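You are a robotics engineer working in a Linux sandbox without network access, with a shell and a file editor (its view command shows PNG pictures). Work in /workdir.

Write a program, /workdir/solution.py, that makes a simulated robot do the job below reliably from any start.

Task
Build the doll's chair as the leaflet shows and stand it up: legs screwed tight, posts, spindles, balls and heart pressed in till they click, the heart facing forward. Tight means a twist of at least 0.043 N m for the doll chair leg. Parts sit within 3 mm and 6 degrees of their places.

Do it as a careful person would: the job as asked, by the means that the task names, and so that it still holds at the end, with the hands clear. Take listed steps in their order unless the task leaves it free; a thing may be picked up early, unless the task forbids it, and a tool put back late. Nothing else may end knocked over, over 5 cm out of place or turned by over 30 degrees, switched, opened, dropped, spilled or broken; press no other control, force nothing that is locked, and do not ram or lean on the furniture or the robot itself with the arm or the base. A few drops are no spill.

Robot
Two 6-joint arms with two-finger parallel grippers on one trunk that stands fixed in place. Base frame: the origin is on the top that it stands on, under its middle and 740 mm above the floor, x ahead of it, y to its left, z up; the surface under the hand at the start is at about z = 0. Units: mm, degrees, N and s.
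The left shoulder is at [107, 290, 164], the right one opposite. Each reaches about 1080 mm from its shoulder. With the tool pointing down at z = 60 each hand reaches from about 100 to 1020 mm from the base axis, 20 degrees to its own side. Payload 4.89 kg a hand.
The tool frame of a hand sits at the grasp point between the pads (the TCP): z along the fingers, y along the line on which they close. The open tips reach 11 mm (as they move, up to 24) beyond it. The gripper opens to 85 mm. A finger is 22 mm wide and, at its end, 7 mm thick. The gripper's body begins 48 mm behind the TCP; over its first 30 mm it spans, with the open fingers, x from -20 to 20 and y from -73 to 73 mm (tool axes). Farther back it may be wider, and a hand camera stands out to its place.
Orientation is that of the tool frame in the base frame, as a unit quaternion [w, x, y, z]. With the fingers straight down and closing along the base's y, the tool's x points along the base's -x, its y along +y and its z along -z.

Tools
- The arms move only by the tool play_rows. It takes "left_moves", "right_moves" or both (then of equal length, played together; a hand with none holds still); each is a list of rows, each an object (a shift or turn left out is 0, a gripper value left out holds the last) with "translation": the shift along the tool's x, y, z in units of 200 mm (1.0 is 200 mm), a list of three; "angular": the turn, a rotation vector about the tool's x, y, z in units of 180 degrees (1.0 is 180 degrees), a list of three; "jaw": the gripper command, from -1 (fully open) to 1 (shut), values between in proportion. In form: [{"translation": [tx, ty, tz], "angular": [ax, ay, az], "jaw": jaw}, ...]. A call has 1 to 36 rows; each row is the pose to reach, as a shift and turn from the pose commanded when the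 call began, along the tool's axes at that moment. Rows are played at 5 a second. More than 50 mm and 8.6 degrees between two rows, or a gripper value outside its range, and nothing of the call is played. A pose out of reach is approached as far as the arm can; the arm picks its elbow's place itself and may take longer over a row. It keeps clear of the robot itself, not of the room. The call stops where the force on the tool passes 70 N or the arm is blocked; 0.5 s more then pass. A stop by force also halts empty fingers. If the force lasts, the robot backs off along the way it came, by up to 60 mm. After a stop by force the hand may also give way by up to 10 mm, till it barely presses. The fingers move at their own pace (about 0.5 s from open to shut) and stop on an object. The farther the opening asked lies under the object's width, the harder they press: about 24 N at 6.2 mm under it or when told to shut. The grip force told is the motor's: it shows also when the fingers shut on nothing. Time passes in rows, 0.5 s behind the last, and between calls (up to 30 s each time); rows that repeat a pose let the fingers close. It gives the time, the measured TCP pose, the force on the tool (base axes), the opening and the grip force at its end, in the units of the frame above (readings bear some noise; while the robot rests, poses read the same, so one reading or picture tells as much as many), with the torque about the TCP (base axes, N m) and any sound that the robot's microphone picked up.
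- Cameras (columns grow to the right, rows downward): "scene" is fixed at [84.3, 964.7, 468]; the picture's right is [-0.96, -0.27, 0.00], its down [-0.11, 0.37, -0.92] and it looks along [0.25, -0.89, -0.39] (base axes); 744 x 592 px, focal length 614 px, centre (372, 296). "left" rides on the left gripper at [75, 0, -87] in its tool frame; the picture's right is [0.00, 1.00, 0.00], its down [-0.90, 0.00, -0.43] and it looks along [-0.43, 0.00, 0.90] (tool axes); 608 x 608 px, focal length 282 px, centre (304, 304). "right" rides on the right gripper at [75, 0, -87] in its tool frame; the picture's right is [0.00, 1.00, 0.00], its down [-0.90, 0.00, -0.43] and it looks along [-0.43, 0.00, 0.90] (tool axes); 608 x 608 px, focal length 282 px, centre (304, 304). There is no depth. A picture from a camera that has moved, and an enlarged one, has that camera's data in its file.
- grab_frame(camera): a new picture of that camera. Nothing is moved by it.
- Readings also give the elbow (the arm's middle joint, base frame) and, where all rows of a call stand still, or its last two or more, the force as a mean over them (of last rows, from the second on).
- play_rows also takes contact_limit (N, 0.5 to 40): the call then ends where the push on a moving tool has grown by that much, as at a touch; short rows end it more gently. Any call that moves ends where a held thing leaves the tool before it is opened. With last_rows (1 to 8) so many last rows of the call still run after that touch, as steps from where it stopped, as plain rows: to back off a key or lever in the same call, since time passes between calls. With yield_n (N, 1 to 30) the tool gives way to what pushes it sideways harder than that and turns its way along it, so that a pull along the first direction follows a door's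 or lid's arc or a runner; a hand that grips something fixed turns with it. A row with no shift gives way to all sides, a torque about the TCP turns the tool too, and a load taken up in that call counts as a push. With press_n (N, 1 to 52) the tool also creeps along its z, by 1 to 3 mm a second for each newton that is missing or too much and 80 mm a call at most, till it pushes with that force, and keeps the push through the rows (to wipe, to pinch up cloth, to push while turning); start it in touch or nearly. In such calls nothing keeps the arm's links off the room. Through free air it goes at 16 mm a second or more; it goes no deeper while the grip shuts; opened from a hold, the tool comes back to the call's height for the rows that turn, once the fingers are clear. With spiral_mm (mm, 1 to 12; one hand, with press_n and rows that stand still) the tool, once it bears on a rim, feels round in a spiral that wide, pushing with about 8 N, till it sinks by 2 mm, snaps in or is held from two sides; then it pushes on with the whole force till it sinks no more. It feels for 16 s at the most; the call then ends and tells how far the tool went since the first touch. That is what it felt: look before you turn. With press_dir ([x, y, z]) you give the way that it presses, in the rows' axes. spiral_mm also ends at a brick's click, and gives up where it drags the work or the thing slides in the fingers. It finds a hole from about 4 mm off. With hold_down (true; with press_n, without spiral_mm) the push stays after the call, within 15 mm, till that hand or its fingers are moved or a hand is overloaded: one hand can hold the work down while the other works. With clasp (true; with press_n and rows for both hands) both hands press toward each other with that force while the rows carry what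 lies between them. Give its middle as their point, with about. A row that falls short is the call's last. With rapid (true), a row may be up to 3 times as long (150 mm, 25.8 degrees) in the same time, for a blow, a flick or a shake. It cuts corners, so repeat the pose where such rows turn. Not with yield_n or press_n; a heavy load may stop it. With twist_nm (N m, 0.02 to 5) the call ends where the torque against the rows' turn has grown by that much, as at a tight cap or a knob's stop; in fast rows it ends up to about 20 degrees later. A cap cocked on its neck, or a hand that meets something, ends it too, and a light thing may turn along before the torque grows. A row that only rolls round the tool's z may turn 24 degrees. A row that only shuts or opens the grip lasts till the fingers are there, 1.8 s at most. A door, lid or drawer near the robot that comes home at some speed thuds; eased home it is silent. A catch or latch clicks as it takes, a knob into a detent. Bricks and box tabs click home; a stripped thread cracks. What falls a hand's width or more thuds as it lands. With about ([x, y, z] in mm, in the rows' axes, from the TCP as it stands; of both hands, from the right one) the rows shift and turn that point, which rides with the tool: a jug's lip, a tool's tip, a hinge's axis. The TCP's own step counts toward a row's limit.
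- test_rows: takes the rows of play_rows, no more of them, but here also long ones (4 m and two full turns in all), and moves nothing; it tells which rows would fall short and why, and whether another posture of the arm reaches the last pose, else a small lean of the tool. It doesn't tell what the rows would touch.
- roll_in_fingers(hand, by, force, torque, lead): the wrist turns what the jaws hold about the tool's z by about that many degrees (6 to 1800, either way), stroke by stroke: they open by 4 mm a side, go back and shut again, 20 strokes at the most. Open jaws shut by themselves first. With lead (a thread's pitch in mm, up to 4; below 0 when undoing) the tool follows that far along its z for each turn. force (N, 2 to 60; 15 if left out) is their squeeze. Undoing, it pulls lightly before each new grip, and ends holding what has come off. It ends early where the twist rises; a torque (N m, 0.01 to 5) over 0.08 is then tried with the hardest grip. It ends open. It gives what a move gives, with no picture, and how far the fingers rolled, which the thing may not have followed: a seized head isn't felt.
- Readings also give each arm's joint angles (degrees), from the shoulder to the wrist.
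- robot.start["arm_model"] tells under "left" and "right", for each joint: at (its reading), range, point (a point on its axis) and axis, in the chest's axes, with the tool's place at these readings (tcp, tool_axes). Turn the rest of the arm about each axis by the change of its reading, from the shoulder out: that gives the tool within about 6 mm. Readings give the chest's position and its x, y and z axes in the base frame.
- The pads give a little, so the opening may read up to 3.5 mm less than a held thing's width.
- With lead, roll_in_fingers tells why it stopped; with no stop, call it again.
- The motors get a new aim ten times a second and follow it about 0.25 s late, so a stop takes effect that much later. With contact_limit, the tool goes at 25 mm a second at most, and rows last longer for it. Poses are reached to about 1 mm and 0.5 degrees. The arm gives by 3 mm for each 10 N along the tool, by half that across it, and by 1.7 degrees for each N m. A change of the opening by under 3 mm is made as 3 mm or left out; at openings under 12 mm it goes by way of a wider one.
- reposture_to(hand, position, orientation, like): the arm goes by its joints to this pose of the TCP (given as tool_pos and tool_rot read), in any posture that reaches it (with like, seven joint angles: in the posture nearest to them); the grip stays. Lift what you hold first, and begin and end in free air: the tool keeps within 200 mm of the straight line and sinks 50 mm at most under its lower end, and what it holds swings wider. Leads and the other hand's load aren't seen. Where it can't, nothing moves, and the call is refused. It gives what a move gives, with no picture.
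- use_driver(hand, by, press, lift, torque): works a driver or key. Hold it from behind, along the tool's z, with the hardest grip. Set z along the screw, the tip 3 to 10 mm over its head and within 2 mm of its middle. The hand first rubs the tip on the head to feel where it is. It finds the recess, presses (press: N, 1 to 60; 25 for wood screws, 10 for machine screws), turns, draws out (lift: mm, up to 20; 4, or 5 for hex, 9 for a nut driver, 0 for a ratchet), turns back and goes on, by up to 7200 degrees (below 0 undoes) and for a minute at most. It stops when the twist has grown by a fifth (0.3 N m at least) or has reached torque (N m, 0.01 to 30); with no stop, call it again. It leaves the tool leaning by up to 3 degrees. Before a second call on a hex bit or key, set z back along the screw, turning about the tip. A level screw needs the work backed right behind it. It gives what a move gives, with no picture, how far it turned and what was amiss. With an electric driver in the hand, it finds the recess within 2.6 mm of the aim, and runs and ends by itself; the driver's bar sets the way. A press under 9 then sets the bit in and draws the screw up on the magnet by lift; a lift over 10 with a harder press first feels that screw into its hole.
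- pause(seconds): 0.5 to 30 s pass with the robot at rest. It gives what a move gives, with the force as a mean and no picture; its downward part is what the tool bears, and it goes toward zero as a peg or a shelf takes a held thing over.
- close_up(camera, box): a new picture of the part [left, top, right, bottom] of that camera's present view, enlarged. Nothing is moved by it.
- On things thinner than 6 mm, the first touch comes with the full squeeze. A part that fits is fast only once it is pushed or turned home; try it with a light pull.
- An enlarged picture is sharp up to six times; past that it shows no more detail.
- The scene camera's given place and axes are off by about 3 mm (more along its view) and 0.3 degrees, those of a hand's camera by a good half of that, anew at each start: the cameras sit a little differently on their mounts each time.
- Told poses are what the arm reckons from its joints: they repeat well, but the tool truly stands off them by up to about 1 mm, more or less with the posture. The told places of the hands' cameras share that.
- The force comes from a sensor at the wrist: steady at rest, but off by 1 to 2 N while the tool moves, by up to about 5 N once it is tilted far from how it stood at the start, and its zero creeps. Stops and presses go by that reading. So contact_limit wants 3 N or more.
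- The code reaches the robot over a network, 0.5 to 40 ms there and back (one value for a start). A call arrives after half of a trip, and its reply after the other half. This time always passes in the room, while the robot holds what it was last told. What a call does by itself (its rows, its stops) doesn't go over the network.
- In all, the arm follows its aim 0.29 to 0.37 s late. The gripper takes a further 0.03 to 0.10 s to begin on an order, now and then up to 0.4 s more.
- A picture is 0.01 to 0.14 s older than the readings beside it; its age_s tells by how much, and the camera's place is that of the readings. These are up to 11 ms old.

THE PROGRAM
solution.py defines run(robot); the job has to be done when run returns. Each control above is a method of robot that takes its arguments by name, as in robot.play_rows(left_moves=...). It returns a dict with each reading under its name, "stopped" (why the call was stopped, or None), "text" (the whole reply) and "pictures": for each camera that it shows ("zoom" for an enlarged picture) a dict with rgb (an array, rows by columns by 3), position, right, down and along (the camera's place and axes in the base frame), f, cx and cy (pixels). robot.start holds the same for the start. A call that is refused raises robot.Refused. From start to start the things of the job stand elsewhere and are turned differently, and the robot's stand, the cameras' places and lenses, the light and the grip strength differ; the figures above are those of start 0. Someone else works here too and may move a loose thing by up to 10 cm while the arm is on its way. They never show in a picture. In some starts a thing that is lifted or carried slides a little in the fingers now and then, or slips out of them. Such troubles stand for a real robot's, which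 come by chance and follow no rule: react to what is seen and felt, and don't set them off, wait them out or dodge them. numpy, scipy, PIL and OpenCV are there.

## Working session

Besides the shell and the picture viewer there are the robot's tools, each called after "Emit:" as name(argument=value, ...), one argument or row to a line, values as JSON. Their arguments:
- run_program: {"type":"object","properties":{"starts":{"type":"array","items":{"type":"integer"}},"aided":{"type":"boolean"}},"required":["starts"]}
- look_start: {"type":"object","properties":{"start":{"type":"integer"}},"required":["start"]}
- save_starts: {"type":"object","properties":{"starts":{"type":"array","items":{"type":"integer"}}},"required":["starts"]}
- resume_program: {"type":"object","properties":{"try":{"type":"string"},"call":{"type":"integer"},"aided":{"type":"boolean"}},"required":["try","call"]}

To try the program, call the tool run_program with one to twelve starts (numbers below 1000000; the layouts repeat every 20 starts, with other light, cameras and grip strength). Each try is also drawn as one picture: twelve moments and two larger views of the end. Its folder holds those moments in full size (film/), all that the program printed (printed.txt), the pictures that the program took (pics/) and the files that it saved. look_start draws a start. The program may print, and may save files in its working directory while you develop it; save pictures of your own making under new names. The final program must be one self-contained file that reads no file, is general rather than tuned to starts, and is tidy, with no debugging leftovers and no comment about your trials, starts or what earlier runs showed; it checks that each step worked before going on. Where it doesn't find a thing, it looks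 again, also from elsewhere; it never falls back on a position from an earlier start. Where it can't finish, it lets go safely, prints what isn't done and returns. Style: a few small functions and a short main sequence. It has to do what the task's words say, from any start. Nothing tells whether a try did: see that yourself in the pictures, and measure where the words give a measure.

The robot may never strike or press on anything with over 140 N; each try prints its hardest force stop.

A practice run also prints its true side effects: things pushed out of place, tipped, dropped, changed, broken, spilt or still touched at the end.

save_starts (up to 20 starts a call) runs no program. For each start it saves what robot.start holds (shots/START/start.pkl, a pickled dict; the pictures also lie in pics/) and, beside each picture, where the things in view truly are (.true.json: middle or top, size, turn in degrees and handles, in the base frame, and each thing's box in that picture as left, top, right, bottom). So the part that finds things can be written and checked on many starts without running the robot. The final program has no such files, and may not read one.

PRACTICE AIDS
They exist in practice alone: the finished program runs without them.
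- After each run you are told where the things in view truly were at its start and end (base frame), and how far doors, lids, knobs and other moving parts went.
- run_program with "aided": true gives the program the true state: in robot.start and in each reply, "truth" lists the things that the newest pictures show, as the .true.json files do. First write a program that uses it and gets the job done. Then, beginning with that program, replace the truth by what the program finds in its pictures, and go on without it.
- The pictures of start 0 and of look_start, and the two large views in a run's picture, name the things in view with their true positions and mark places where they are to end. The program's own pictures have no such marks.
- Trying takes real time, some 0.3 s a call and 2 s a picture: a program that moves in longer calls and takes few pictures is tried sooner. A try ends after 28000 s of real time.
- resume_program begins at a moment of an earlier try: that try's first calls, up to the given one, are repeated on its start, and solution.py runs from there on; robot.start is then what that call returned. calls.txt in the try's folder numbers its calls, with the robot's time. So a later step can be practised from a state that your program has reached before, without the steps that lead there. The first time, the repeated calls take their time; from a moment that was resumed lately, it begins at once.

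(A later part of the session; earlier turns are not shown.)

Emit:
run_program(
  starts=[1,3,4,5],
  aided=true,
)

```text
start 1: the program ran to its end; ended at 499 s after 275 calls; force stops 0; side effects: none; picture: runs/025_start1/film.png
truly, at the start (base frame, mm): doll chair seat middle [341.0, 111.0, 9.0], turned 96.0 degrees; chair top rail middle [434.0, -68.0, 14.0], turned -80.0 degrees; doll chair leg middle [209.0, 304.0, 65.0], turned -78.0 degrees; doll chair leg middle [221.0, 245.0, 65.0], turned -78.0 degrees; doll chair leg middle [267.0, 316.0, 65.0], turned -78.0 degrees; doll chair leg middle [280.0, 258.0, 65.0], turned -78.0 degrees; chair back post middle [353.0, -70.0, 81.0], turned 55.0 degrees; chair back post middle [301.0, -144.0, 81.0], turned 55.0 degrees; chair spindle middle [327.0, -107.0, 79.0], turned 55.0 degrees; chair spindle middle [325.0, -23.0, 79.0], turned 55.0 degrees; chair spindle middle [299.0, -60.0, 79.0], turned 55.0 degrees; chair spindle middle [273.0, -97.0, 79.0], turned 55.0 degrees; chair spindle middle [248.0, -134.0, 79.0], turned 55.0 degrees; chair ball finial middle [359.0, 321.0, 13.0], turned 176.0 degrees; chair ball finial middle [453.0, 140.0, 13.0], turned 35.0 degrees; wooden heart middle [200.0, 96.0, 19.0], turned -75.0 degrees
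truly, at the end (base frame, mm): doll chair seat middle [344.0, 109.0, 9.0], turned 91.0 degrees; chair top rail middle [434.0, -68.0, 14.0], turned -80.0 degrees; doll chair leg middle [209.0, 304.0, 65.0], turned -78.0 degrees; doll chair leg middle [296.0, 53.0, 63.0], turned -106.0 degrees; doll chair leg middle [374.0, 54.0, 63.0], turned -135.0 degrees; doll chair leg middle [373.0, 164.0, 63.0], turned -105.0 degrees; chair back post middle [353.0, -70.0, 81.0], turned 55.0 degrees; chair back post middle [301.0, -144.0, 81.0], turned 55.0 degrees; chair spindle middle [327.0, -107.0, 79.0], turned 55.0 degrees; chair spindle middle [325.0, -23.0, 79.0], turned 55.0 degrees; chair spindle middle [299.0, -60.0, 79.0], turned 55.0 degrees; chair spindle middle [273.0, -97.0, 79.0], turned 55.0 degrees; chair spindle middle [248.0, -134.0, 79.0], turned 55.0 degrees; chair ball finial middle [359.0, 321.0, 13.0], turned 176.0 degrees; chair ball finial middle [453.0, 140.0, 13.0], turned 35.0 degrees; wooden heart middle [200.0, 96.0, 19.0], turned -75.0 degrees
a finger met something at the leg; looking again
a finger met something at the leg; looking again
Stopped: a finger met something at the leg. Not fitted: leg, post, post, spindle, spindle, spindle, spindle, spindle, top rail, ball, ball, heart.

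start 3: the program ran to its end; ended at 1190 s after 602 calls; force stops 0; side effects: ch ball is still touched; picture: runs/025_start3/film.png
truly, at the start (base frame, mm): doll chair seat middle [398.0, 85.0, 9.0], turned 105.0 degrees; chair top rail middle [442.0, -100.0, 14.0], turned -114.0 degrees; doll chair leg middle [295.0, 306.0, 65.0], turned -114.0 degrees; doll chair leg middle [271.0, 251.0, 65.0], turned -114.0 degrees; doll chair leg middle [350.0, 281.0, 65.0], turned -114.0 degrees; doll chair leg middle [325.0, 227.0, 65.0], turned -114.0 degrees; chair back post middle [214.0, -125.0, 81.0], turned 112.0 degrees; chair back post middle [247.0, -208.0, 81.0], turned 112.0 degrees; chair spindle middle [230.0, -167.0, 79.0], turned 112.0 degrees; chair spindle middle [159.0, -122.0, 79.0], turned 112.0 degrees; chair spindle middle [175.0, -164.0, 79.0], turned 112.0 degrees; chair spindle middle [192.0, -206.0, 79.0], turned 112.0 degrees; chair spindle middle [209.0, -248.0, 79.0], turned 112.0 degrees; chair ball finial middle [277.0, 397.0, 13.0], turned -155.0 degrees; chair ball finial middle [194.0, 142.0, 13.0], turned 76.0 degrees; wooden heart middle [186.0, 285.0, 19.0], turned 99.0 degrees
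truly, at the end (base frame, mm): doll chair seat middle [260.0, 76.0, 68.0], turned 91.0 degrees; chair top rail middle [294.0, -20.0, 8.0], turned 72.0 degrees; doll chair leg middle [313.0, 131.0, 116.0], turned -89.0 degrees; doll chair leg middle [314.0, 21.0, 116.0], turned -89.0 degrees; doll chair leg middle [313.0, 131.0, 38.0], turned -89.0 degrees; doll chair leg middle [314.0, 21.0, 38.0], turned -89.0 degrees; chair back post middle [189.0, 138.0, 13.0], turned 91.0 degrees; chair back post middle [190.0, 12.0, 13.0], turned 91.0 degrees; chair spindle middle [191.0, 117.0, 13.0], turned 91.0 degrees; chair spindle middle [192.0, 33.0, 13.0], turned 91.0 degrees; chair spindle middle [191.0, 96.0, 13.0], turned 90.0 degrees; chair spindle middle [192.0, 54.0, 13.0], turned 91.0 degrees; chair spindle middle [191.0, 75.0, 13.0], turned 91.0 degrees; chair ball finial middle [277.0, 397.0, 13.0], turned -155.0 degrees; chair ball finial middle [-12.0, 254.0, 468.0], turned 60.0 degrees; wooden heart middle [186.0, 285.0, 19.0], turned 99.0 degrees
a finger met something at the ball; looking again
the seat is not where it was; looking again
Stopped: not found: seat. Not fitted: ball, ball, heart.

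start 4: the program ran to its end; ended at 276 s after 131 calls; force stops 0; side effects: none; picture: runs/025_start4/film.png
truly, at the start (base frame, mm): doll chair seat middle [323.0, 18.0, 9.0], turned 93.0 degrees; chair top rail middle [426.0, 24.0, 14.0], turned -87.0 degrees; doll chair leg middle [152.0, 304.0, 65.0], turned -118.0 degrees; doll chair leg middle [133.0, 243.0, 66.0], turned -118.0 degrees; doll chair leg middle [205.0, 276.0, 65.0], turned -118.0 degrees; doll chair leg middle [177.0, 223.0, 65.0], turned -118.0 degrees; chair back post middle [173.0, -66.0, 81.0], turned 78.0 degrees; chair back post middle [154.0, -154.0, 81.0], turned 78.0 degrees; chair spindle middle [163.0, -110.0, 79.0], turned 78.0 degrees; chair spindle middle [128.0, -34.0, 79.0], turned 78.0 degrees; chair spindle middle [119.0, -78.0, 79.0], turned 78.0 degrees; chair spindle middle [110.0, -122.0, 79.0], turned 78.0 degrees; chair spindle middle [101.0, -166.0, 79.0], turned 78.0 degrees; chair ball finial middle [207.0, 378.0, 13.0], turned -29.0 degrees; chair ball finial middle [426.0, -79.0, 13.0], turned -14.0 degrees; wooden heart middle [281.0, 412.0, 19.0], turned 24.0 degrees
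truly, at the end (base frame, mm): doll chair seat middle [323.0, 18.0, 9.0], turned 93.0 degrees; chair top rail middle [426.0, 24.0, 14.0], turned -87.0 degrees; doll chair leg middle [162.0, 307.0, 66.0], turned -117.0 degrees; doll chair leg middle [136.0, 240.0, 65.0], turned -118.0 degrees; doll chair leg middle [205.0, 276.0, 65.0], turned -118.0 degrees; doll chair leg middle [177.0, 223.0, 65.0], turned -118.0 degrees; chair back post middle [173.0, -66.0, 81.0], turned 78.0 degrees; chair back post middle [154.0, -154.0, 81.0], turned 78.0 degrees; chair spindle middle [163.0, -110.0, 79.0], turned 78.0 degrees; chair spindle middle [128.0, -34.0, 79.0], turned 78.0 degrees; chair spindle middle [119.0, -78.0, 79.0], turned 78.0 degrees; chair spindle middle [110.0, -122.0, 79.0], turned 78.0 degrees; chair spindle middle [101.0, -166.0, 79.0], turned 78.0 degrees; chair ball finial middle [207.0, 378.0, 13.0], turned -29.0 degrees; chair ball finial middle [426.0, -79.0, 13.0], turned -14.0 degrees; wooden heart middle [281.0, 412.0, 19.0], turned 24.0 degrees
Stopped: not found: leg. Not fitted: leg, leg, leg, leg, post, post, spindle, spindle, spindle, spindle, spindle, top rail, ball, ball, heart.

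start 5: the program ran to its end; ended at 1116 s after 580 calls; force stops 0; side effects: none; picture: runs/025_start5/film.png
truly, at the start (base frame, mm): doll chair seat middle [400.0, 141.0, 9.0], turned 102.0 degrees; chair top rail middle [193.0, 119.0, 14.0], turned 174.0 degrees; doll chair leg middle [283.0, 387.0, 65.0], turned -56.0 degrees; doll chair leg middle [317.0, 338.0, 65.0], turned -56.0 degrees; doll chair leg middle [333.0, 421.0, 65.0], turned -56.0 degrees; doll chair leg middle [366.0, 371.0, 65.0], turned -56.0 degrees; chair back post middle [265.0, -35.0, 81.0], turned 95.0 degrees; chair back post middle [273.0, -124.0, 81.0], turned 95.0 degrees; chair spindle middle [269.0, -80.0, 79.0], turned 95.0 degrees; chair spindle middle [214.0, -16.0, 79.0], turned 95.0 degrees; chair spindle middle [217.0, -61.0, 79.0], turned 95.0 degrees; chair spindle middle [221.0, -106.0, 79.0], turned 95.0 degrees; chair spindle middle [224.0, -151.0, 79.0], turned 95.0 degrees; chair ball finial middle [250.0, 216.0, 13.0], turned -68.0 degrees; chair ball finial middle [473.0, -32.0, 13.0], turned -61.0 degrees; wooden heart middle [454.0, 13.0, 19.0], turned 11.0 degrees
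truly, at the end (base frame, mm): doll chair seat middle [373.0, 138.0, 109.0], turned 71.0 degrees; chair top rail middle [321.0, 156.0, 252.0], turned -108.0 degrees; doll chair leg middle [327.0, 95.0, 55.0], turned -65.0 degrees; doll chair leg middle [401.0, 70.0, 55.0], turned -95.0 degrees; doll chair leg middle [362.0, 199.0, 55.0], turned -81.0 degrees; chair back post middle [341.0, 215.0, 179.0], turned 71.0 degrees; chair back post middle [301.0, 95.0, 179.0], turned 71.0 degrees; chair spindle middle [335.0, 195.0, 177.0], turned 131.0 degrees; chair spindle middle [308.0, 115.0, 177.0], turned 101.0 degrees; chair spindle middle [328.0, 175.0, 177.0], turned 147.0 degrees; chair spindle middle [315.0, 135.0, 177.0], turned 101.0 degrees; chair spindle middle [321.0, 155.0, 177.0], turned 131.0 degrees; chair ball finial middle [302.0, 96.0, 271.0], turned -26.0 degrees; chair ball finial middle [341.0, 216.0, 271.0], turned 40.0 degrees; wooden heart middle [321.0, 156.0, 277.0], turned 72.0 degrees
the ball is not where it was; looking again
The chair is built.
```

```bash
cd /workdir; cat > dev/lg <<'E'
#!/bin/bash
awk -v a=$2 -v b=$3 -F'[[|]' '$2>=a && $2<=b' /workdir/runs/$1/log.txt | sed -E 's/\[ +/[/g; s/ +\]/]/g; s/ +/ /g; s/ r=\[-?0\. -?0\. / r=[/; s/ sight / /; s/ -?0\.\]/]/g' | cut -c1-${4:-150}
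E
chmod +x dev/lg; dev/lg 025_start1 205 235 | head -8; dev/mv 025_start1 218 223; echo; dev/lg 025_start3 505 570; dev/mv 025_start3 512 522;  echo; dev/lg 025_start4 0 40 | head -5; dev/mv 025_start4 0 36 | cut -c1-70
```

```text
[222|398] DONE 3 real 311s
[222|398] grip 0s left leg [207.8 302.1 10.] lean 0
[224|403] pick l leg s=0.59 d=[-1.1 -1.8] r=[-0.] at [209.4 303.5 10.] err=[0.4 -0.5] dyaw=0.0 tilt=180
[218|392.9] l roll<screw {12} p=[372.4,163.7,111.2] q6=67.1 F=[-2.4,1.8,10.9] T=[-0.04,0.21,0.08] w=16.1 g=28.0 held err=[-1.1 0.1 -1.6] dyaw=0.0 tilt=180
[219|394.3] l roll<screw {12} p=[372.4,163.6,110.5] q6=58.9 F=[-2.9,1.6,10.9] T=[-0.03,0.11,0.09] w=16.1 g=27.7 held err=[-1.1 0.1 -2.3] dyaw=0.0 tilt=180
[220|395.8] l press<fit {1} p=[372.4,163.6,110.5] q6=58.9 F=[0.1,0.5,-0.1] T=[-0.05,0.07,0.05] w=16.1 g=27.7 held err=[-1.1 0.1 -2.3] dyaw=0.0 tilt=180
[221|396.8] l release<fit p=[372.2,163.7,109.5] q6=58.9 F=[0.4,0.3,0.1] T=[-0.04,0.08,0.02] w=25.5 g=0.1 
[222|398.0] l fit p=[371.7,163.9,165.2] q6=58.9 F=[0.7,0.5,-0.6] T=[-0.07,0.12,0.0] w=25.5 g=0.0 
[223|403.3] l travel<pick p=[208.2,301.3,162.0] q6=156.9 F=[1.1,0.6,-0.2] T=[-0.07,0.18,0.01] w=30.8 g=0.0 

[517|975] find_loose l ball s=0.75 d=[0.3 -0.7] r=[0.] at [278.3 397.3] err=[1.3 0.3] dyaw=0.0 tilt=0
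[519|979] find_loose l ball s=0.67 d=[1.5 0.1] r=[0.] at [195.5 142.1] err=[1.5 0.1] dyaw=0.0 tilt=0
[521|982] find_loose l heart s=0.68 d=[1.7 0.5] r=[-4.5] at [187.2 285.6] err=[1.2 0.6] dyaw=-0.4 tilt=0
[521|982] survey 55s 1306 leg [312 268]; spin [204 -172]; seat [437 34]; fini [448 -416]; ball [278 397]; ball [195 142]; hear [187 286]
[521|982] grip 0s left ball [195.5 142.1] lean 0
[523|986] pick l ball s=0.32 d=[-1.9 -0.9] r=[0.] at [193.4 142.3] err=[-0.6 0.3] dyaw=0.0 tilt=0
[529|997] sight_chair l seat NONE s=0.17 d=[0.2 -1.5] r=[-4.7] at [435.4 34. 109.] err=[175.4 -42. 41.] dyaw=-3.1 tilt=90
[551|1053] find_loose l ball s=0.68 d=[0.2 1.2] r=[0.] at [278.2 397.2] err=[1.2 0.2] dyaw=0.0 tilt=0
[553|1056] find_loose l heart s=0.69 d=[1.5 0.4] r=[-4.5] at [187.2 285.4] err=[1.2 0.4] dyaw=-0.4 tilt=0
[513|951.9] l look_round<survey p=[480.2,181.5,430.0] q6=14.2 F=[-0.6,0.5,0.0] T=[-0.11,-0.07,0.0] w=18.5 g=0.0 hardest press of base,trunk or arm so far: 71 N | stops so far: 1 
[516|975.3] l travel<view_from_above p=[319.8,421.1,330.1] q6=-1.0 F=[0.3,-0.5,0.3] T=[0.07,0.03,0.02] w=18.5 g=0.2 hardest press of base,trunk or arm so far: 71 N | stops so far: 1 
[518|979.2] l travel<view_from_above p=[240.1,116.7,329.4] q6=7.8 F=[0.3,0.4,-0.1] T=[-0.06,0.02,-0.01] w=18.5 g=0.0 hardest press of base,trunk or arm so far: 71 N | stops so far: 1 
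[520|982.4] l travel<view_from_above p=[236.1,283.2,329.7] q6=1.2 F=[-0.2,-0.2,0.1] T=[0.02,-0.05,0.04] w=18.5 g=0.1 hardest press of base,trunk or arm so far: 71 N | stops so far: 1 
[522|986.2] l travel<pick p=[196.9,143.1,94.8] q6=8.6 F=[0.4,-0.5,-0.1] T=[0.08,0.05,0.03] w=32.5 g=0.1 hardest press of base,trunk or arm so far: 71 N | stops so far: 1 

[24|36] find_loose l leg s=0.50 d=[2.4 -0.4] r=[0.] at [174.4 223.6] err=[-2.6 0.6 -10.] dyaw=0.0 tilt=180
[26|38] find_loose l leg s=0.57 d=[12.9 3.] r=[0.] at [158.9 309.] err=[2.9 3. -11.] dyaw=0.0 tilt=174
[28|41] find_loose l leg s=0.42 d=[1.7 -2.] r=[0.] at [201.7 276.] err=[-3.3 0. -10.] dyaw=0.0 tilt=180
[31|47] find_loose r leg NONE s=0.23 d=[8.6 9.8] r=[0.] at [152.6 -178.2] err=[-24.4 -401.2 -10.] dyaw=0.0 tilt=180
[33|51] find_loose r leg NONE s=0.21 d=[-2.7 9.6] r=[0.] at [365.3 -360.4] err=[188.3 -583.4 -10.] dyaw=0.0 tilt=180
[3|4.3] l travel<park p=[-12.3,258.7,489.8] q6=40.0 F=[0.5,-0.7,0.2] T
[4|7.3] r travel<look_round p=[374.7,-214.7,429.5] q6=12.1 F=[0.3,0.7,
[7|10.3] r travel<look_round p=[449.9,-40.4,430.6] q6=29.9 F=[-0.1,0.2
[10|11.6] r look_round<survey p=[450.2,4.5,430.2] q6=33.9 F=[0.7,-0.1,
[13|16.6] r travel<park p=[-12.6,-258.1,490.1] q6=73.5 F=[0.2,1.4,0.4]
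[14|20.6] l travel<look_round p=[374.8,214.5,430.2] q6=11.9 F=[-0.2,-0
[17|23.1] l travel<look_round p=[479.9,225.4,429.6] q6=7.7 F=[-0.7,-0.
[20|24.4] l look_round<survey p=[479.7,180.4,429.6] q6=13.4 F=[0.0,0.2
[23|35.8] l travel<view_from_above p=[222.6,223.7,330.2] q6=18.3 F=[0.
[25|38.3] l travel<view_from_above p=[196.1,305.6,330.4] q6=-9.6 F=[-0
[27|40.7] l travel<view_from_above p=[249.4,278.5,329.4] q6=1.7 F=[-0.
[29|44.2] l travel<park p=[-12.0,258.1,490.3] q6=41.6 F=[0.0,-0.8,0.2]
[30|47.4] r travel<view_from_above p=[169.1,-231.3,330.1] q6=81.9 F=[-
[32|51.0] r travel<view_from_above p=[342.7,-413.4,330.1] q6=92.9 F=[-
[34|53.5] r travel<view_from_above p=[275.4,-455.5,329.8] q6=73.0 F=[0
[36|61.9] r travel<view_from_above p=[187.0,-201.3,329.7] q6=87.6 F=[0
```

View /workdir/runs/025_start3/film.png

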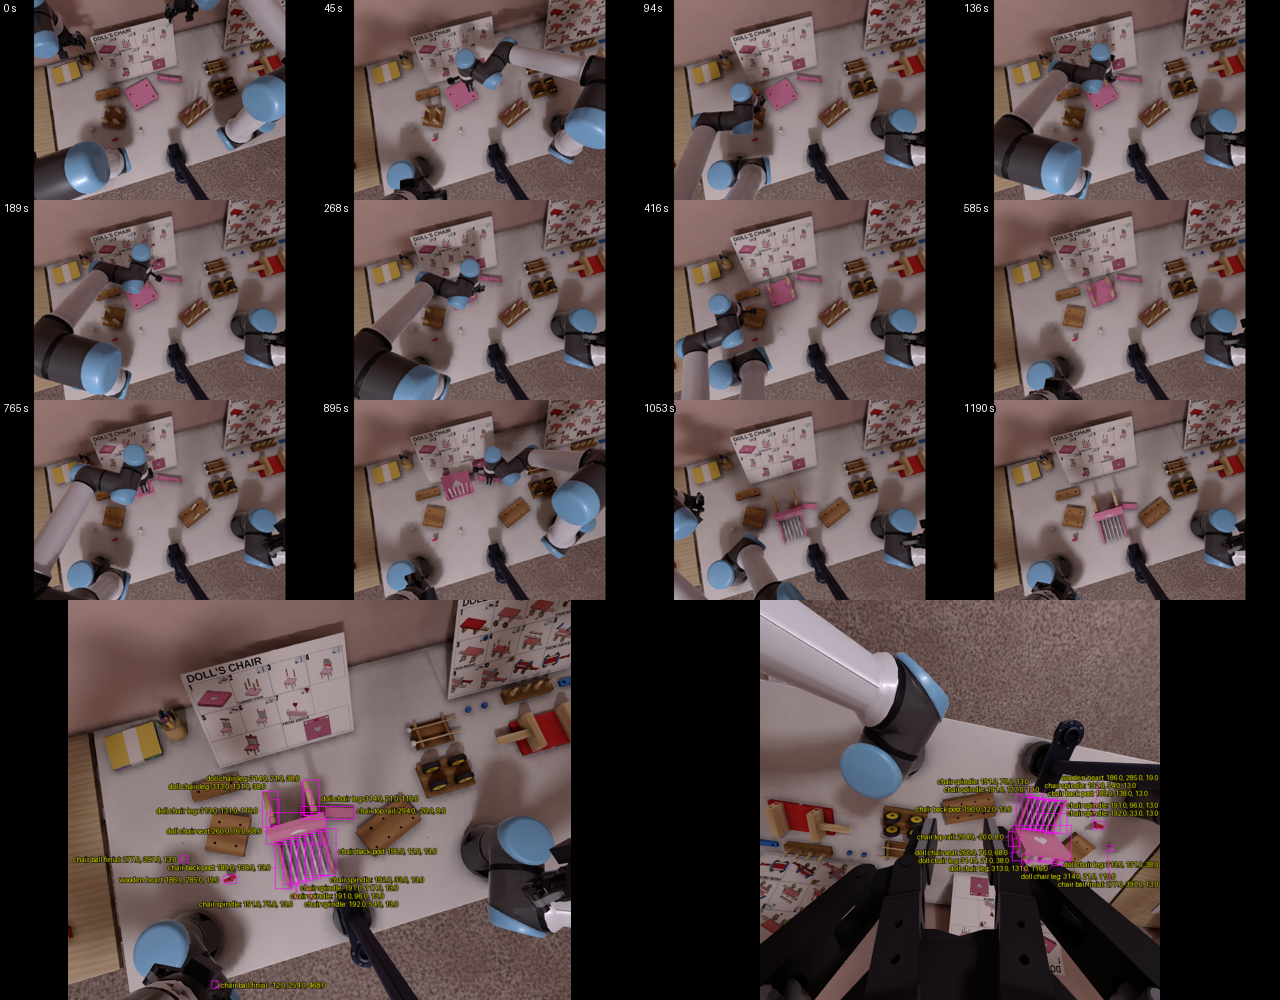

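```bash
cd /workdir; ls; ls src dev; wc -l src/*; cat src/a_*.py src/b_*.py src/c_*.py
```

```text
__pycache__
dev
pics
runs
shots
solution.py
src
start0
dev:
__pycache__
aid1.py
core1.py
footer.py
k1.py
layouts.png
layouts.py
lg
lib.py
lib0.py
m.jpg
m2.jpg
mk
mont.py
mv
o1.txt
o2.txt
rep.py
src_held
t1.py
t2.py
t3.py
t4.py
t5.py
t6.py
t7.py
t8.py
t9.py
u.py

src:
a_geometry.py
b_kinematics.py
c_kit.py
d_vision.py
e_arm.py
f_find.py
g_steps.py
h_main.py
   95 src/a_geometry.py
   67 src/b_kinematics.py
  114 src/c_kit.py
  169 src/d_vision.py
  245 src/e_arm.py
  162 src/f_find.py
  279 src/g_steps.py
   47 src/h_main.py
 1178 total
"""Builds the doll's chair: legs, turning it over, posts, spindles, top rail, balls and heart.

Lengths are in mm and angles in degrees. A pose is a 4 x 4 matrix in the base frame.
"""
from contextlib import suppress
from dataclasses import dataclass, field
from functools import cache
from itertools import accumulate, product

import cv2
import numpy as np
from numpy.linalg import inv, norm
from scipy.ndimage import maximum_filter
from scipy.optimize import least_squares
from scipy.spatial.distance import cdist
from scipy.spatial.transform import Rotation


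class Trouble(Exception):
    """A step did not work."""


# ---------------------------------------------------------------- geometry

X, Y, Z = np.eye(3)
DOWN = np.diag([-1.0, 1.0, -1.0, 1.0])


def pose(place=(0, 0, 0), axes=np.eye(3)):
    result = np.eye(4)
    result[:3, :3], result[:3, 3] = axes, place
    return result


def turn(axis, degrees=1.0):
    return pose(axes=cv2.Rodrigues(np.radians(degrees) * np.asarray(axis, float))[0])


def flat(place, yaw=0.0):
    return pose(place) @ turn(Z, yaw)


def origin(frame):
    return frame[..., :3, 3]


def apply(frame, points):
    return np.asarray(points, float) @ frame[:3, :3].T + origin(frame)


def rotvec(frame):
    return Rotation.from_matrix(frame[:3, :3]).as_rotvec(degrees=True)


def heading(vector):
    return np.degrees(np.arctan2(vector[1], vector[0]))


def wrap(angle, period=360):
    return (angle + period / 2) % period - period / 2


def unit(vectors):
    return vectors / np.maximum(norm(vectors, axis=-1, keepdims=True), 1e-9)


def at(point, height):
    return np.array([point[0], point[1], height], float)


def lattice(xs, ys, zs=(0.0,)):
    return np.stack(np.meshgrid(xs, ys, zs, indexing="ij"), -1).reshape(-1, 3).astype(float)


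def span(reach, step):
    return step * np.arange(-int(reach / step), int(reach / step) + 1)


def capsule(start, end, radius):
    """Rows of x, y, z, radius: spheres that fill a capsule."""
    count = int(np.ceil(norm(np.subtract(end, start)) / (0.7 * radius))) + 1
    return np.linspace([*start, radius], [*end, radius], count)


def carried(frame, spheres):
    return np.c_[apply(frame, spheres[:, :3]), spheres[:, 3]]


def gap(some, others):
    """The least distance between two sets of spheres; infinite if they are far apart."""
    low, high = (some[:, :3] - some[:, 3:]).min(0) - 40, (some[:, :3] + some[:, 3:]).max(0) + 40
    others = others[np.all((others[:, :3] + others[:, 3:] > low) & (others[:, :3] - others[:, 3:] < high), axis=1)]
    return (cdist(some[:, :3], others[:, :3]) - some[:, 3:] - others[:, 3]).min(initial=np.inf)


# ---------------------------------------------------------------- the arm's shape

UPPER_ARM, FOREARM, SIDEWAYS, WRIST, HAND = 425, 392, 134, 100, 242
FINGERTIP = 23
JOINTS = [  # offset from the joint before, axis, and the capsules of the link that it turns
    ((0, 0, 0), Z, [((0, 0, -95), (0, 0, 20), 64)]),
    ((0, 138, 0), Y, [((0, -100, 0), (0, 20, 0), 61), ((0, 0, 0), (0, 0, 400), 51)]),
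    ((0, -131, UPPER_ARM), Y, [((0, 20, 0), (0, 140, 0), 58), ((0, 0, 0), (0, 0, 390), 40)]),
    ((0, 0, FOREARM), -Y, [((0, -20, 0), (0, 120, 0), 42)]),
    ((0, 127, 0), -X, [((-10, 0, 0), (110, 0, 0), 42)]),
    ((WRIST, 0, 0), Y, [((0, -20, 0), (0, 145, 0), 42)]),
]
LINKS = [np.vstack([capsule(*shape) for shape in shapes]) for _, _, shapes in JOINTS]
TOOL = pose((0, HAND, 0), np.c_[-X, Z, Y])


@cache
def hand_spheres(opening):
    """The camera and the fingers, in the tool frame."""
    shapes = [capsule((30, 0, -108), (60, 0, -108), 18), [(82, 0, -99, 33)]]
    for side in (-1, 1):
        pad = side * (opening / 2 + 4)
        shapes.append(capsule((0, side * 50, -66), (0, pad + side * 14, -32), 21))
        shapes += [capsule((x, pad, -14), (x, pad, FINGERTIP - 5), 5) for x in (-7, 0, 7)]
    return np.vstack(shapes)


class Chain:
    """Kinematics of one arm; the left one is the mirror image of the right one."""

    TURNING = [0, 1, 3, 4, 5, 6]

    def __init__(self, model, chest):
        self.mirror = np.diag([1, np.sign(model["axis"][0][2]), 1, 1])
        self.base = pose(np.add(model["point"][0], chest)) @ self.mirror
        self.low, self.high = np.array(model["range"])[self.TURNING].T

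    def frames(self, angles):
        frames = [self.base]
        for (offset, axis, _), angle in zip(JOINTS, angles):
            frames.append(frames[-1] @ pose(offset) @ turn(axis, angle))
        return frames[1:] + [frames[-1] @ TOOL @ self.mirror]

    def tool(self, angles):
        return self.frames(angles)[-1]

    def solve(self, tool):
        """Joint angles for a tool pose, clear of limits and singular postures, or None."""
        local = inv(self.base) @ tool @ self.mirror
        wrist = apply(local, -HAND * Z)
        if norm(wrist[:2]) < SIDEWAYS + 15:
            return None
        ahead = np.sqrt(wrist[:2] @ wrist[:2] - SIDEWAYS**2)
        pan = wrap(heading(wrist) - heading((ahead, SIDEWAYS)))
        rest = Rotation.from_matrix((turn(Z, -pan) @ local @ DOWN)[:3, :3])
        pitch, lean, roll = rest.as_euler("YXZ", degrees=True)
        reach = np.array([ahead, 0, wrist[2]]) - apply(turn(Y, pitch), WRIST * X)
        cosine = (reach @ reach - UPPER_ARM**2 - FOREARM**2) / (2 * UPPER_ARM * FOREARM)
        if abs(cosine) > 0.975 or abs(lean) > 76:
            return None
        elbow = np.degrees(np.arccos(cosine))
        inner = heading((UPPER_ARM + FOREARM * cosine, FOREARM * np.sqrt(1 - cosine**2)))
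        lift = heading(reach[[2, 0]]) - inner
        angles = np.array([pan, lift, elbow, lift + elbow - pitch, 90 - lean, -roll])
        return angles if np.all((angles > self.low + 3) & (angles < self.high - 3)) else None


# ---------------------------------------------------------------- the kit

TINTS = {  # log(red / green), log(blue / green)
    "white": (0.19, -0.06), "pink": (0.62, 0.22), "wood": (0.4, -0.38), "red": (1.6, 0.3), "blue": (-0.4, 0.4),
}


def lathe(*profile):
    """Points on a turned shape, from pairs of height and radius."""
    angles = np.radians(np.arange(0, 360, 10))
    return np.vstack([np.c_[r * np.cos(angles), r * np.sin(angles), np.full(36, h)] for h, r in profile])


def bead(height, radius):
    return lathe(*((height + radius * np.sin(a), radius * np.cos(a)) for a in np.radians(span(85, 10))))


def spheres(points, radius):
    return np.c_[points, np.full(len(points), radius)]


@dataclass(eq=False)
class Kind:
    """A sort of thing. Its frame has z upward as it waits and starts at its lowest point."""

    name: str
    tint: str
    outline: np.ndarray  # points whose hull shows as its outline
    probes: np.ndarray  # points that show its tint
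    bulk: np.ndarray  # spheres that fill it
    round: bool = False
    head: tuple = ()  # outlines by which to take it,
    foot: tuple = ()  # and to tell how it lies in the hand
    grip: float = 0  # height at which the pads take it,
    depth: float = 0  # and how far beyond the TCP
    width: float = 0  # thickness between the pads
    bore: float = 0  # radius of its hole
    peg: float = 0  # how far it sinks to be home,
    entry: float = 3  # and how far freely once it has found its hole
    aside: tuple = ()  # where to hold it so that the hole is in sight
    slots: tuple = ()  # kinds that stand in it, with their places

    @property
    def family(self):
        return list(dict.fromkeys([self] + [kind for kind, _ in self.slots]))


LOBES = [apply(pose((x, 0, 30)) @ turn(X, 90), lathe((-4, 8), (4, 8))) for x in (-8, 8)]
RAIL_HOLES = lattice((-63, 63, 0), [0], [28])

LEG = Kind(
    "leg", "wood", lathe((10, 9), (25, 9.5), (48, 9.5), (110, 7)), lattice([0], [0], (50, 80, 105)),
    capsule((0, 0, 9), (0, 0, 103), 9), round=True, head=(lathe((110, 7)), lathe((75, 8.4), (110, 7))),
    foot=(lathe((10, 9.5), (25, 9.5)),), grip=94, width=17, bore=5.5, peg=10, aside=(14, 0))
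POST = Kind(
    "post", "pink", lathe((12, 6), (130, 5.8)), lattice([0], [0], (50, 90, 125)),
    capsule((0, 0, 6), (0, 0, 136), 6), round=True, head=(lathe((10, 7.5), (14, 7.5)), lathe((130, 5.7)), lathe((130, 3.5), (138, 3.5), (142, 2))),
    foot=(lathe((10, 7.5), (14, 7.5)),), grip=118, width=12, bore=4.4, peg=10, aside=(0, 18))
SPINDLE = Kind(
    "spindle", "white", lathe((12, 4), (130, 3.8)), lattice([0], [0], (50, 90, 125)),
    capsule((0, 0, 4), (0, 0, 134), 4), round=True, head=(lathe((10, 5.5), (14, 5.5)), lathe((130, 3.7)), lathe((130, 2.4), (134, 2.4), (138, 0.8))),
    foot=(lathe((10, 5.5), (14, 5.5)),), grip=118, width=8, bore=3.4, peg=10, aside=(0, 37))
RAIL = Kind(
    "top rail", "pink", lattice((-76, 76), (-8, 8), (0, 28)), lattice((-48, -20, 20, 48), [0], [20]),
    spheres(lattice(span(68, 8.5), [0], (9, 20)), 9), head=(lattice((-76, 76), (-8, 8), [28]), lathe((28, 4.1)) - 63 * X),
    foot=(lathe((28, 4.1)) - 63 * X,), grip=14, depth=13, width=16, peg=12, entry=8, aside=(58, 32))
BALL = Kind(
    "ball", "white", bead(17, 9), lattice((-9, 0, 9), (-9, 0, 9), [17]), spheres([17 * Z], 9), round=True,
    head=(bead(17, 9),), foot=(bead(17, 9),), grip=17, depth=17, width=18, bore=4.1, peg=8, aside=(12, 0))
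HEART = Kind(
    "heart", "red", np.vstack(LOBES + [lathe((8, 6))]), lattice((-8, 0, 8), [0], [26]),
    spheres(lattice(span(12, 6), [0], (24, 33)), 5), head=(np.vstack(LOBES),), foot=LOBES[:1],
    grip=28, depth=12, width=8, bore=3.1, peg=8, aside=(14, 0))
LEG_HOLDER = Kind(
    "leg holder", "wood", lattice((-55, 55), (-55, 55), (0, 20)), lattice(span(45, 45), span(45, 45), [20]),
    spheres(lattice(span(45, 15), span(45, 15), [10]), 11),
    slots=[(LEG, place) for place in lattice((-30, 30), (-30, 30), [10])])
ROD_HOLDER = Kind(
    "spindle holder", "wood", lattice((-85, 85), (-45, 45), (0, 20)), lattice(span(76, 38), span(38, 38), [20]),
    spheres(lattice(span(75, 15), span(35, 17.5), [10]), 11),
    slots=[(POST, (-45, 25, 10)), (POST, (45, 25, 10)), (SPINDLE, (0, 25, 10))]
    + [(SPINDLE, (x, -25, 10)) for x in (-67.5, -22.5, 22.5, 67.5)])
FINIAL_HOLDER = Kind(
    "finial holder", "wood", lattice((-70, 70), (-22, 22), (0, 20)), lattice(span(60, 30), (-14, 14), [20]),
    spheres(lattice(span(64, 8), span(16, 8), [13]), 8),
    slots=[(BALL, (-48, 0, 12)), (BALL, (48, 0, 12)), (HEART, (0, 0, 12))])

# The seat's frame is in its middle: x along the row of holes, y to the back, z up once it stands.
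SEAT = Kind(
    "seat", "pink", lattice((-76, 76), (-68, 68), (-9, 9)), lattice((-32, 32), (-45, 35)),
    spheres(lattice(span(66, 13), span(58, 14)), 11), width=18)
OVER = turn(X, 180)
UPTURNED, STANDING = pose(9 * Z) @ OVER, pose(109 * Z)
RAIL_PLACE = np.array([0, 55, 129])
PLAN = (  # each part with its frame on the finished chair, in the leaflet's order
    [(LEG, pose(place) @ OVER) for place in lattice((-55, 55), (30, -48), [1])]
    + [(POST, pose((x, 55, -1))) for x in (63, -63)]
    + [(SPINDLE, pose((x, 55, -1))) for x in span(42, 21)]
    + [(RAIL, pose(RAIL_PLACE))]
    + [(kind, pose(RAIL_PLACE + hole - 8 * Z)) for kind, hole in zip((BALL, BALL, HEART), RAIL_HOLES)]
)


@dataclass(eq=False)
class Part:
    kind: Kind
    frame: np.ndarray
    fitted: list = field(default_factory=list)  # items of the plan that it bears

    @property
    def bulk(self):
        return np.vstack([self.kind.bulk] + [carried(socket, kind.bulk) for kind, socket in self.fitted])
```

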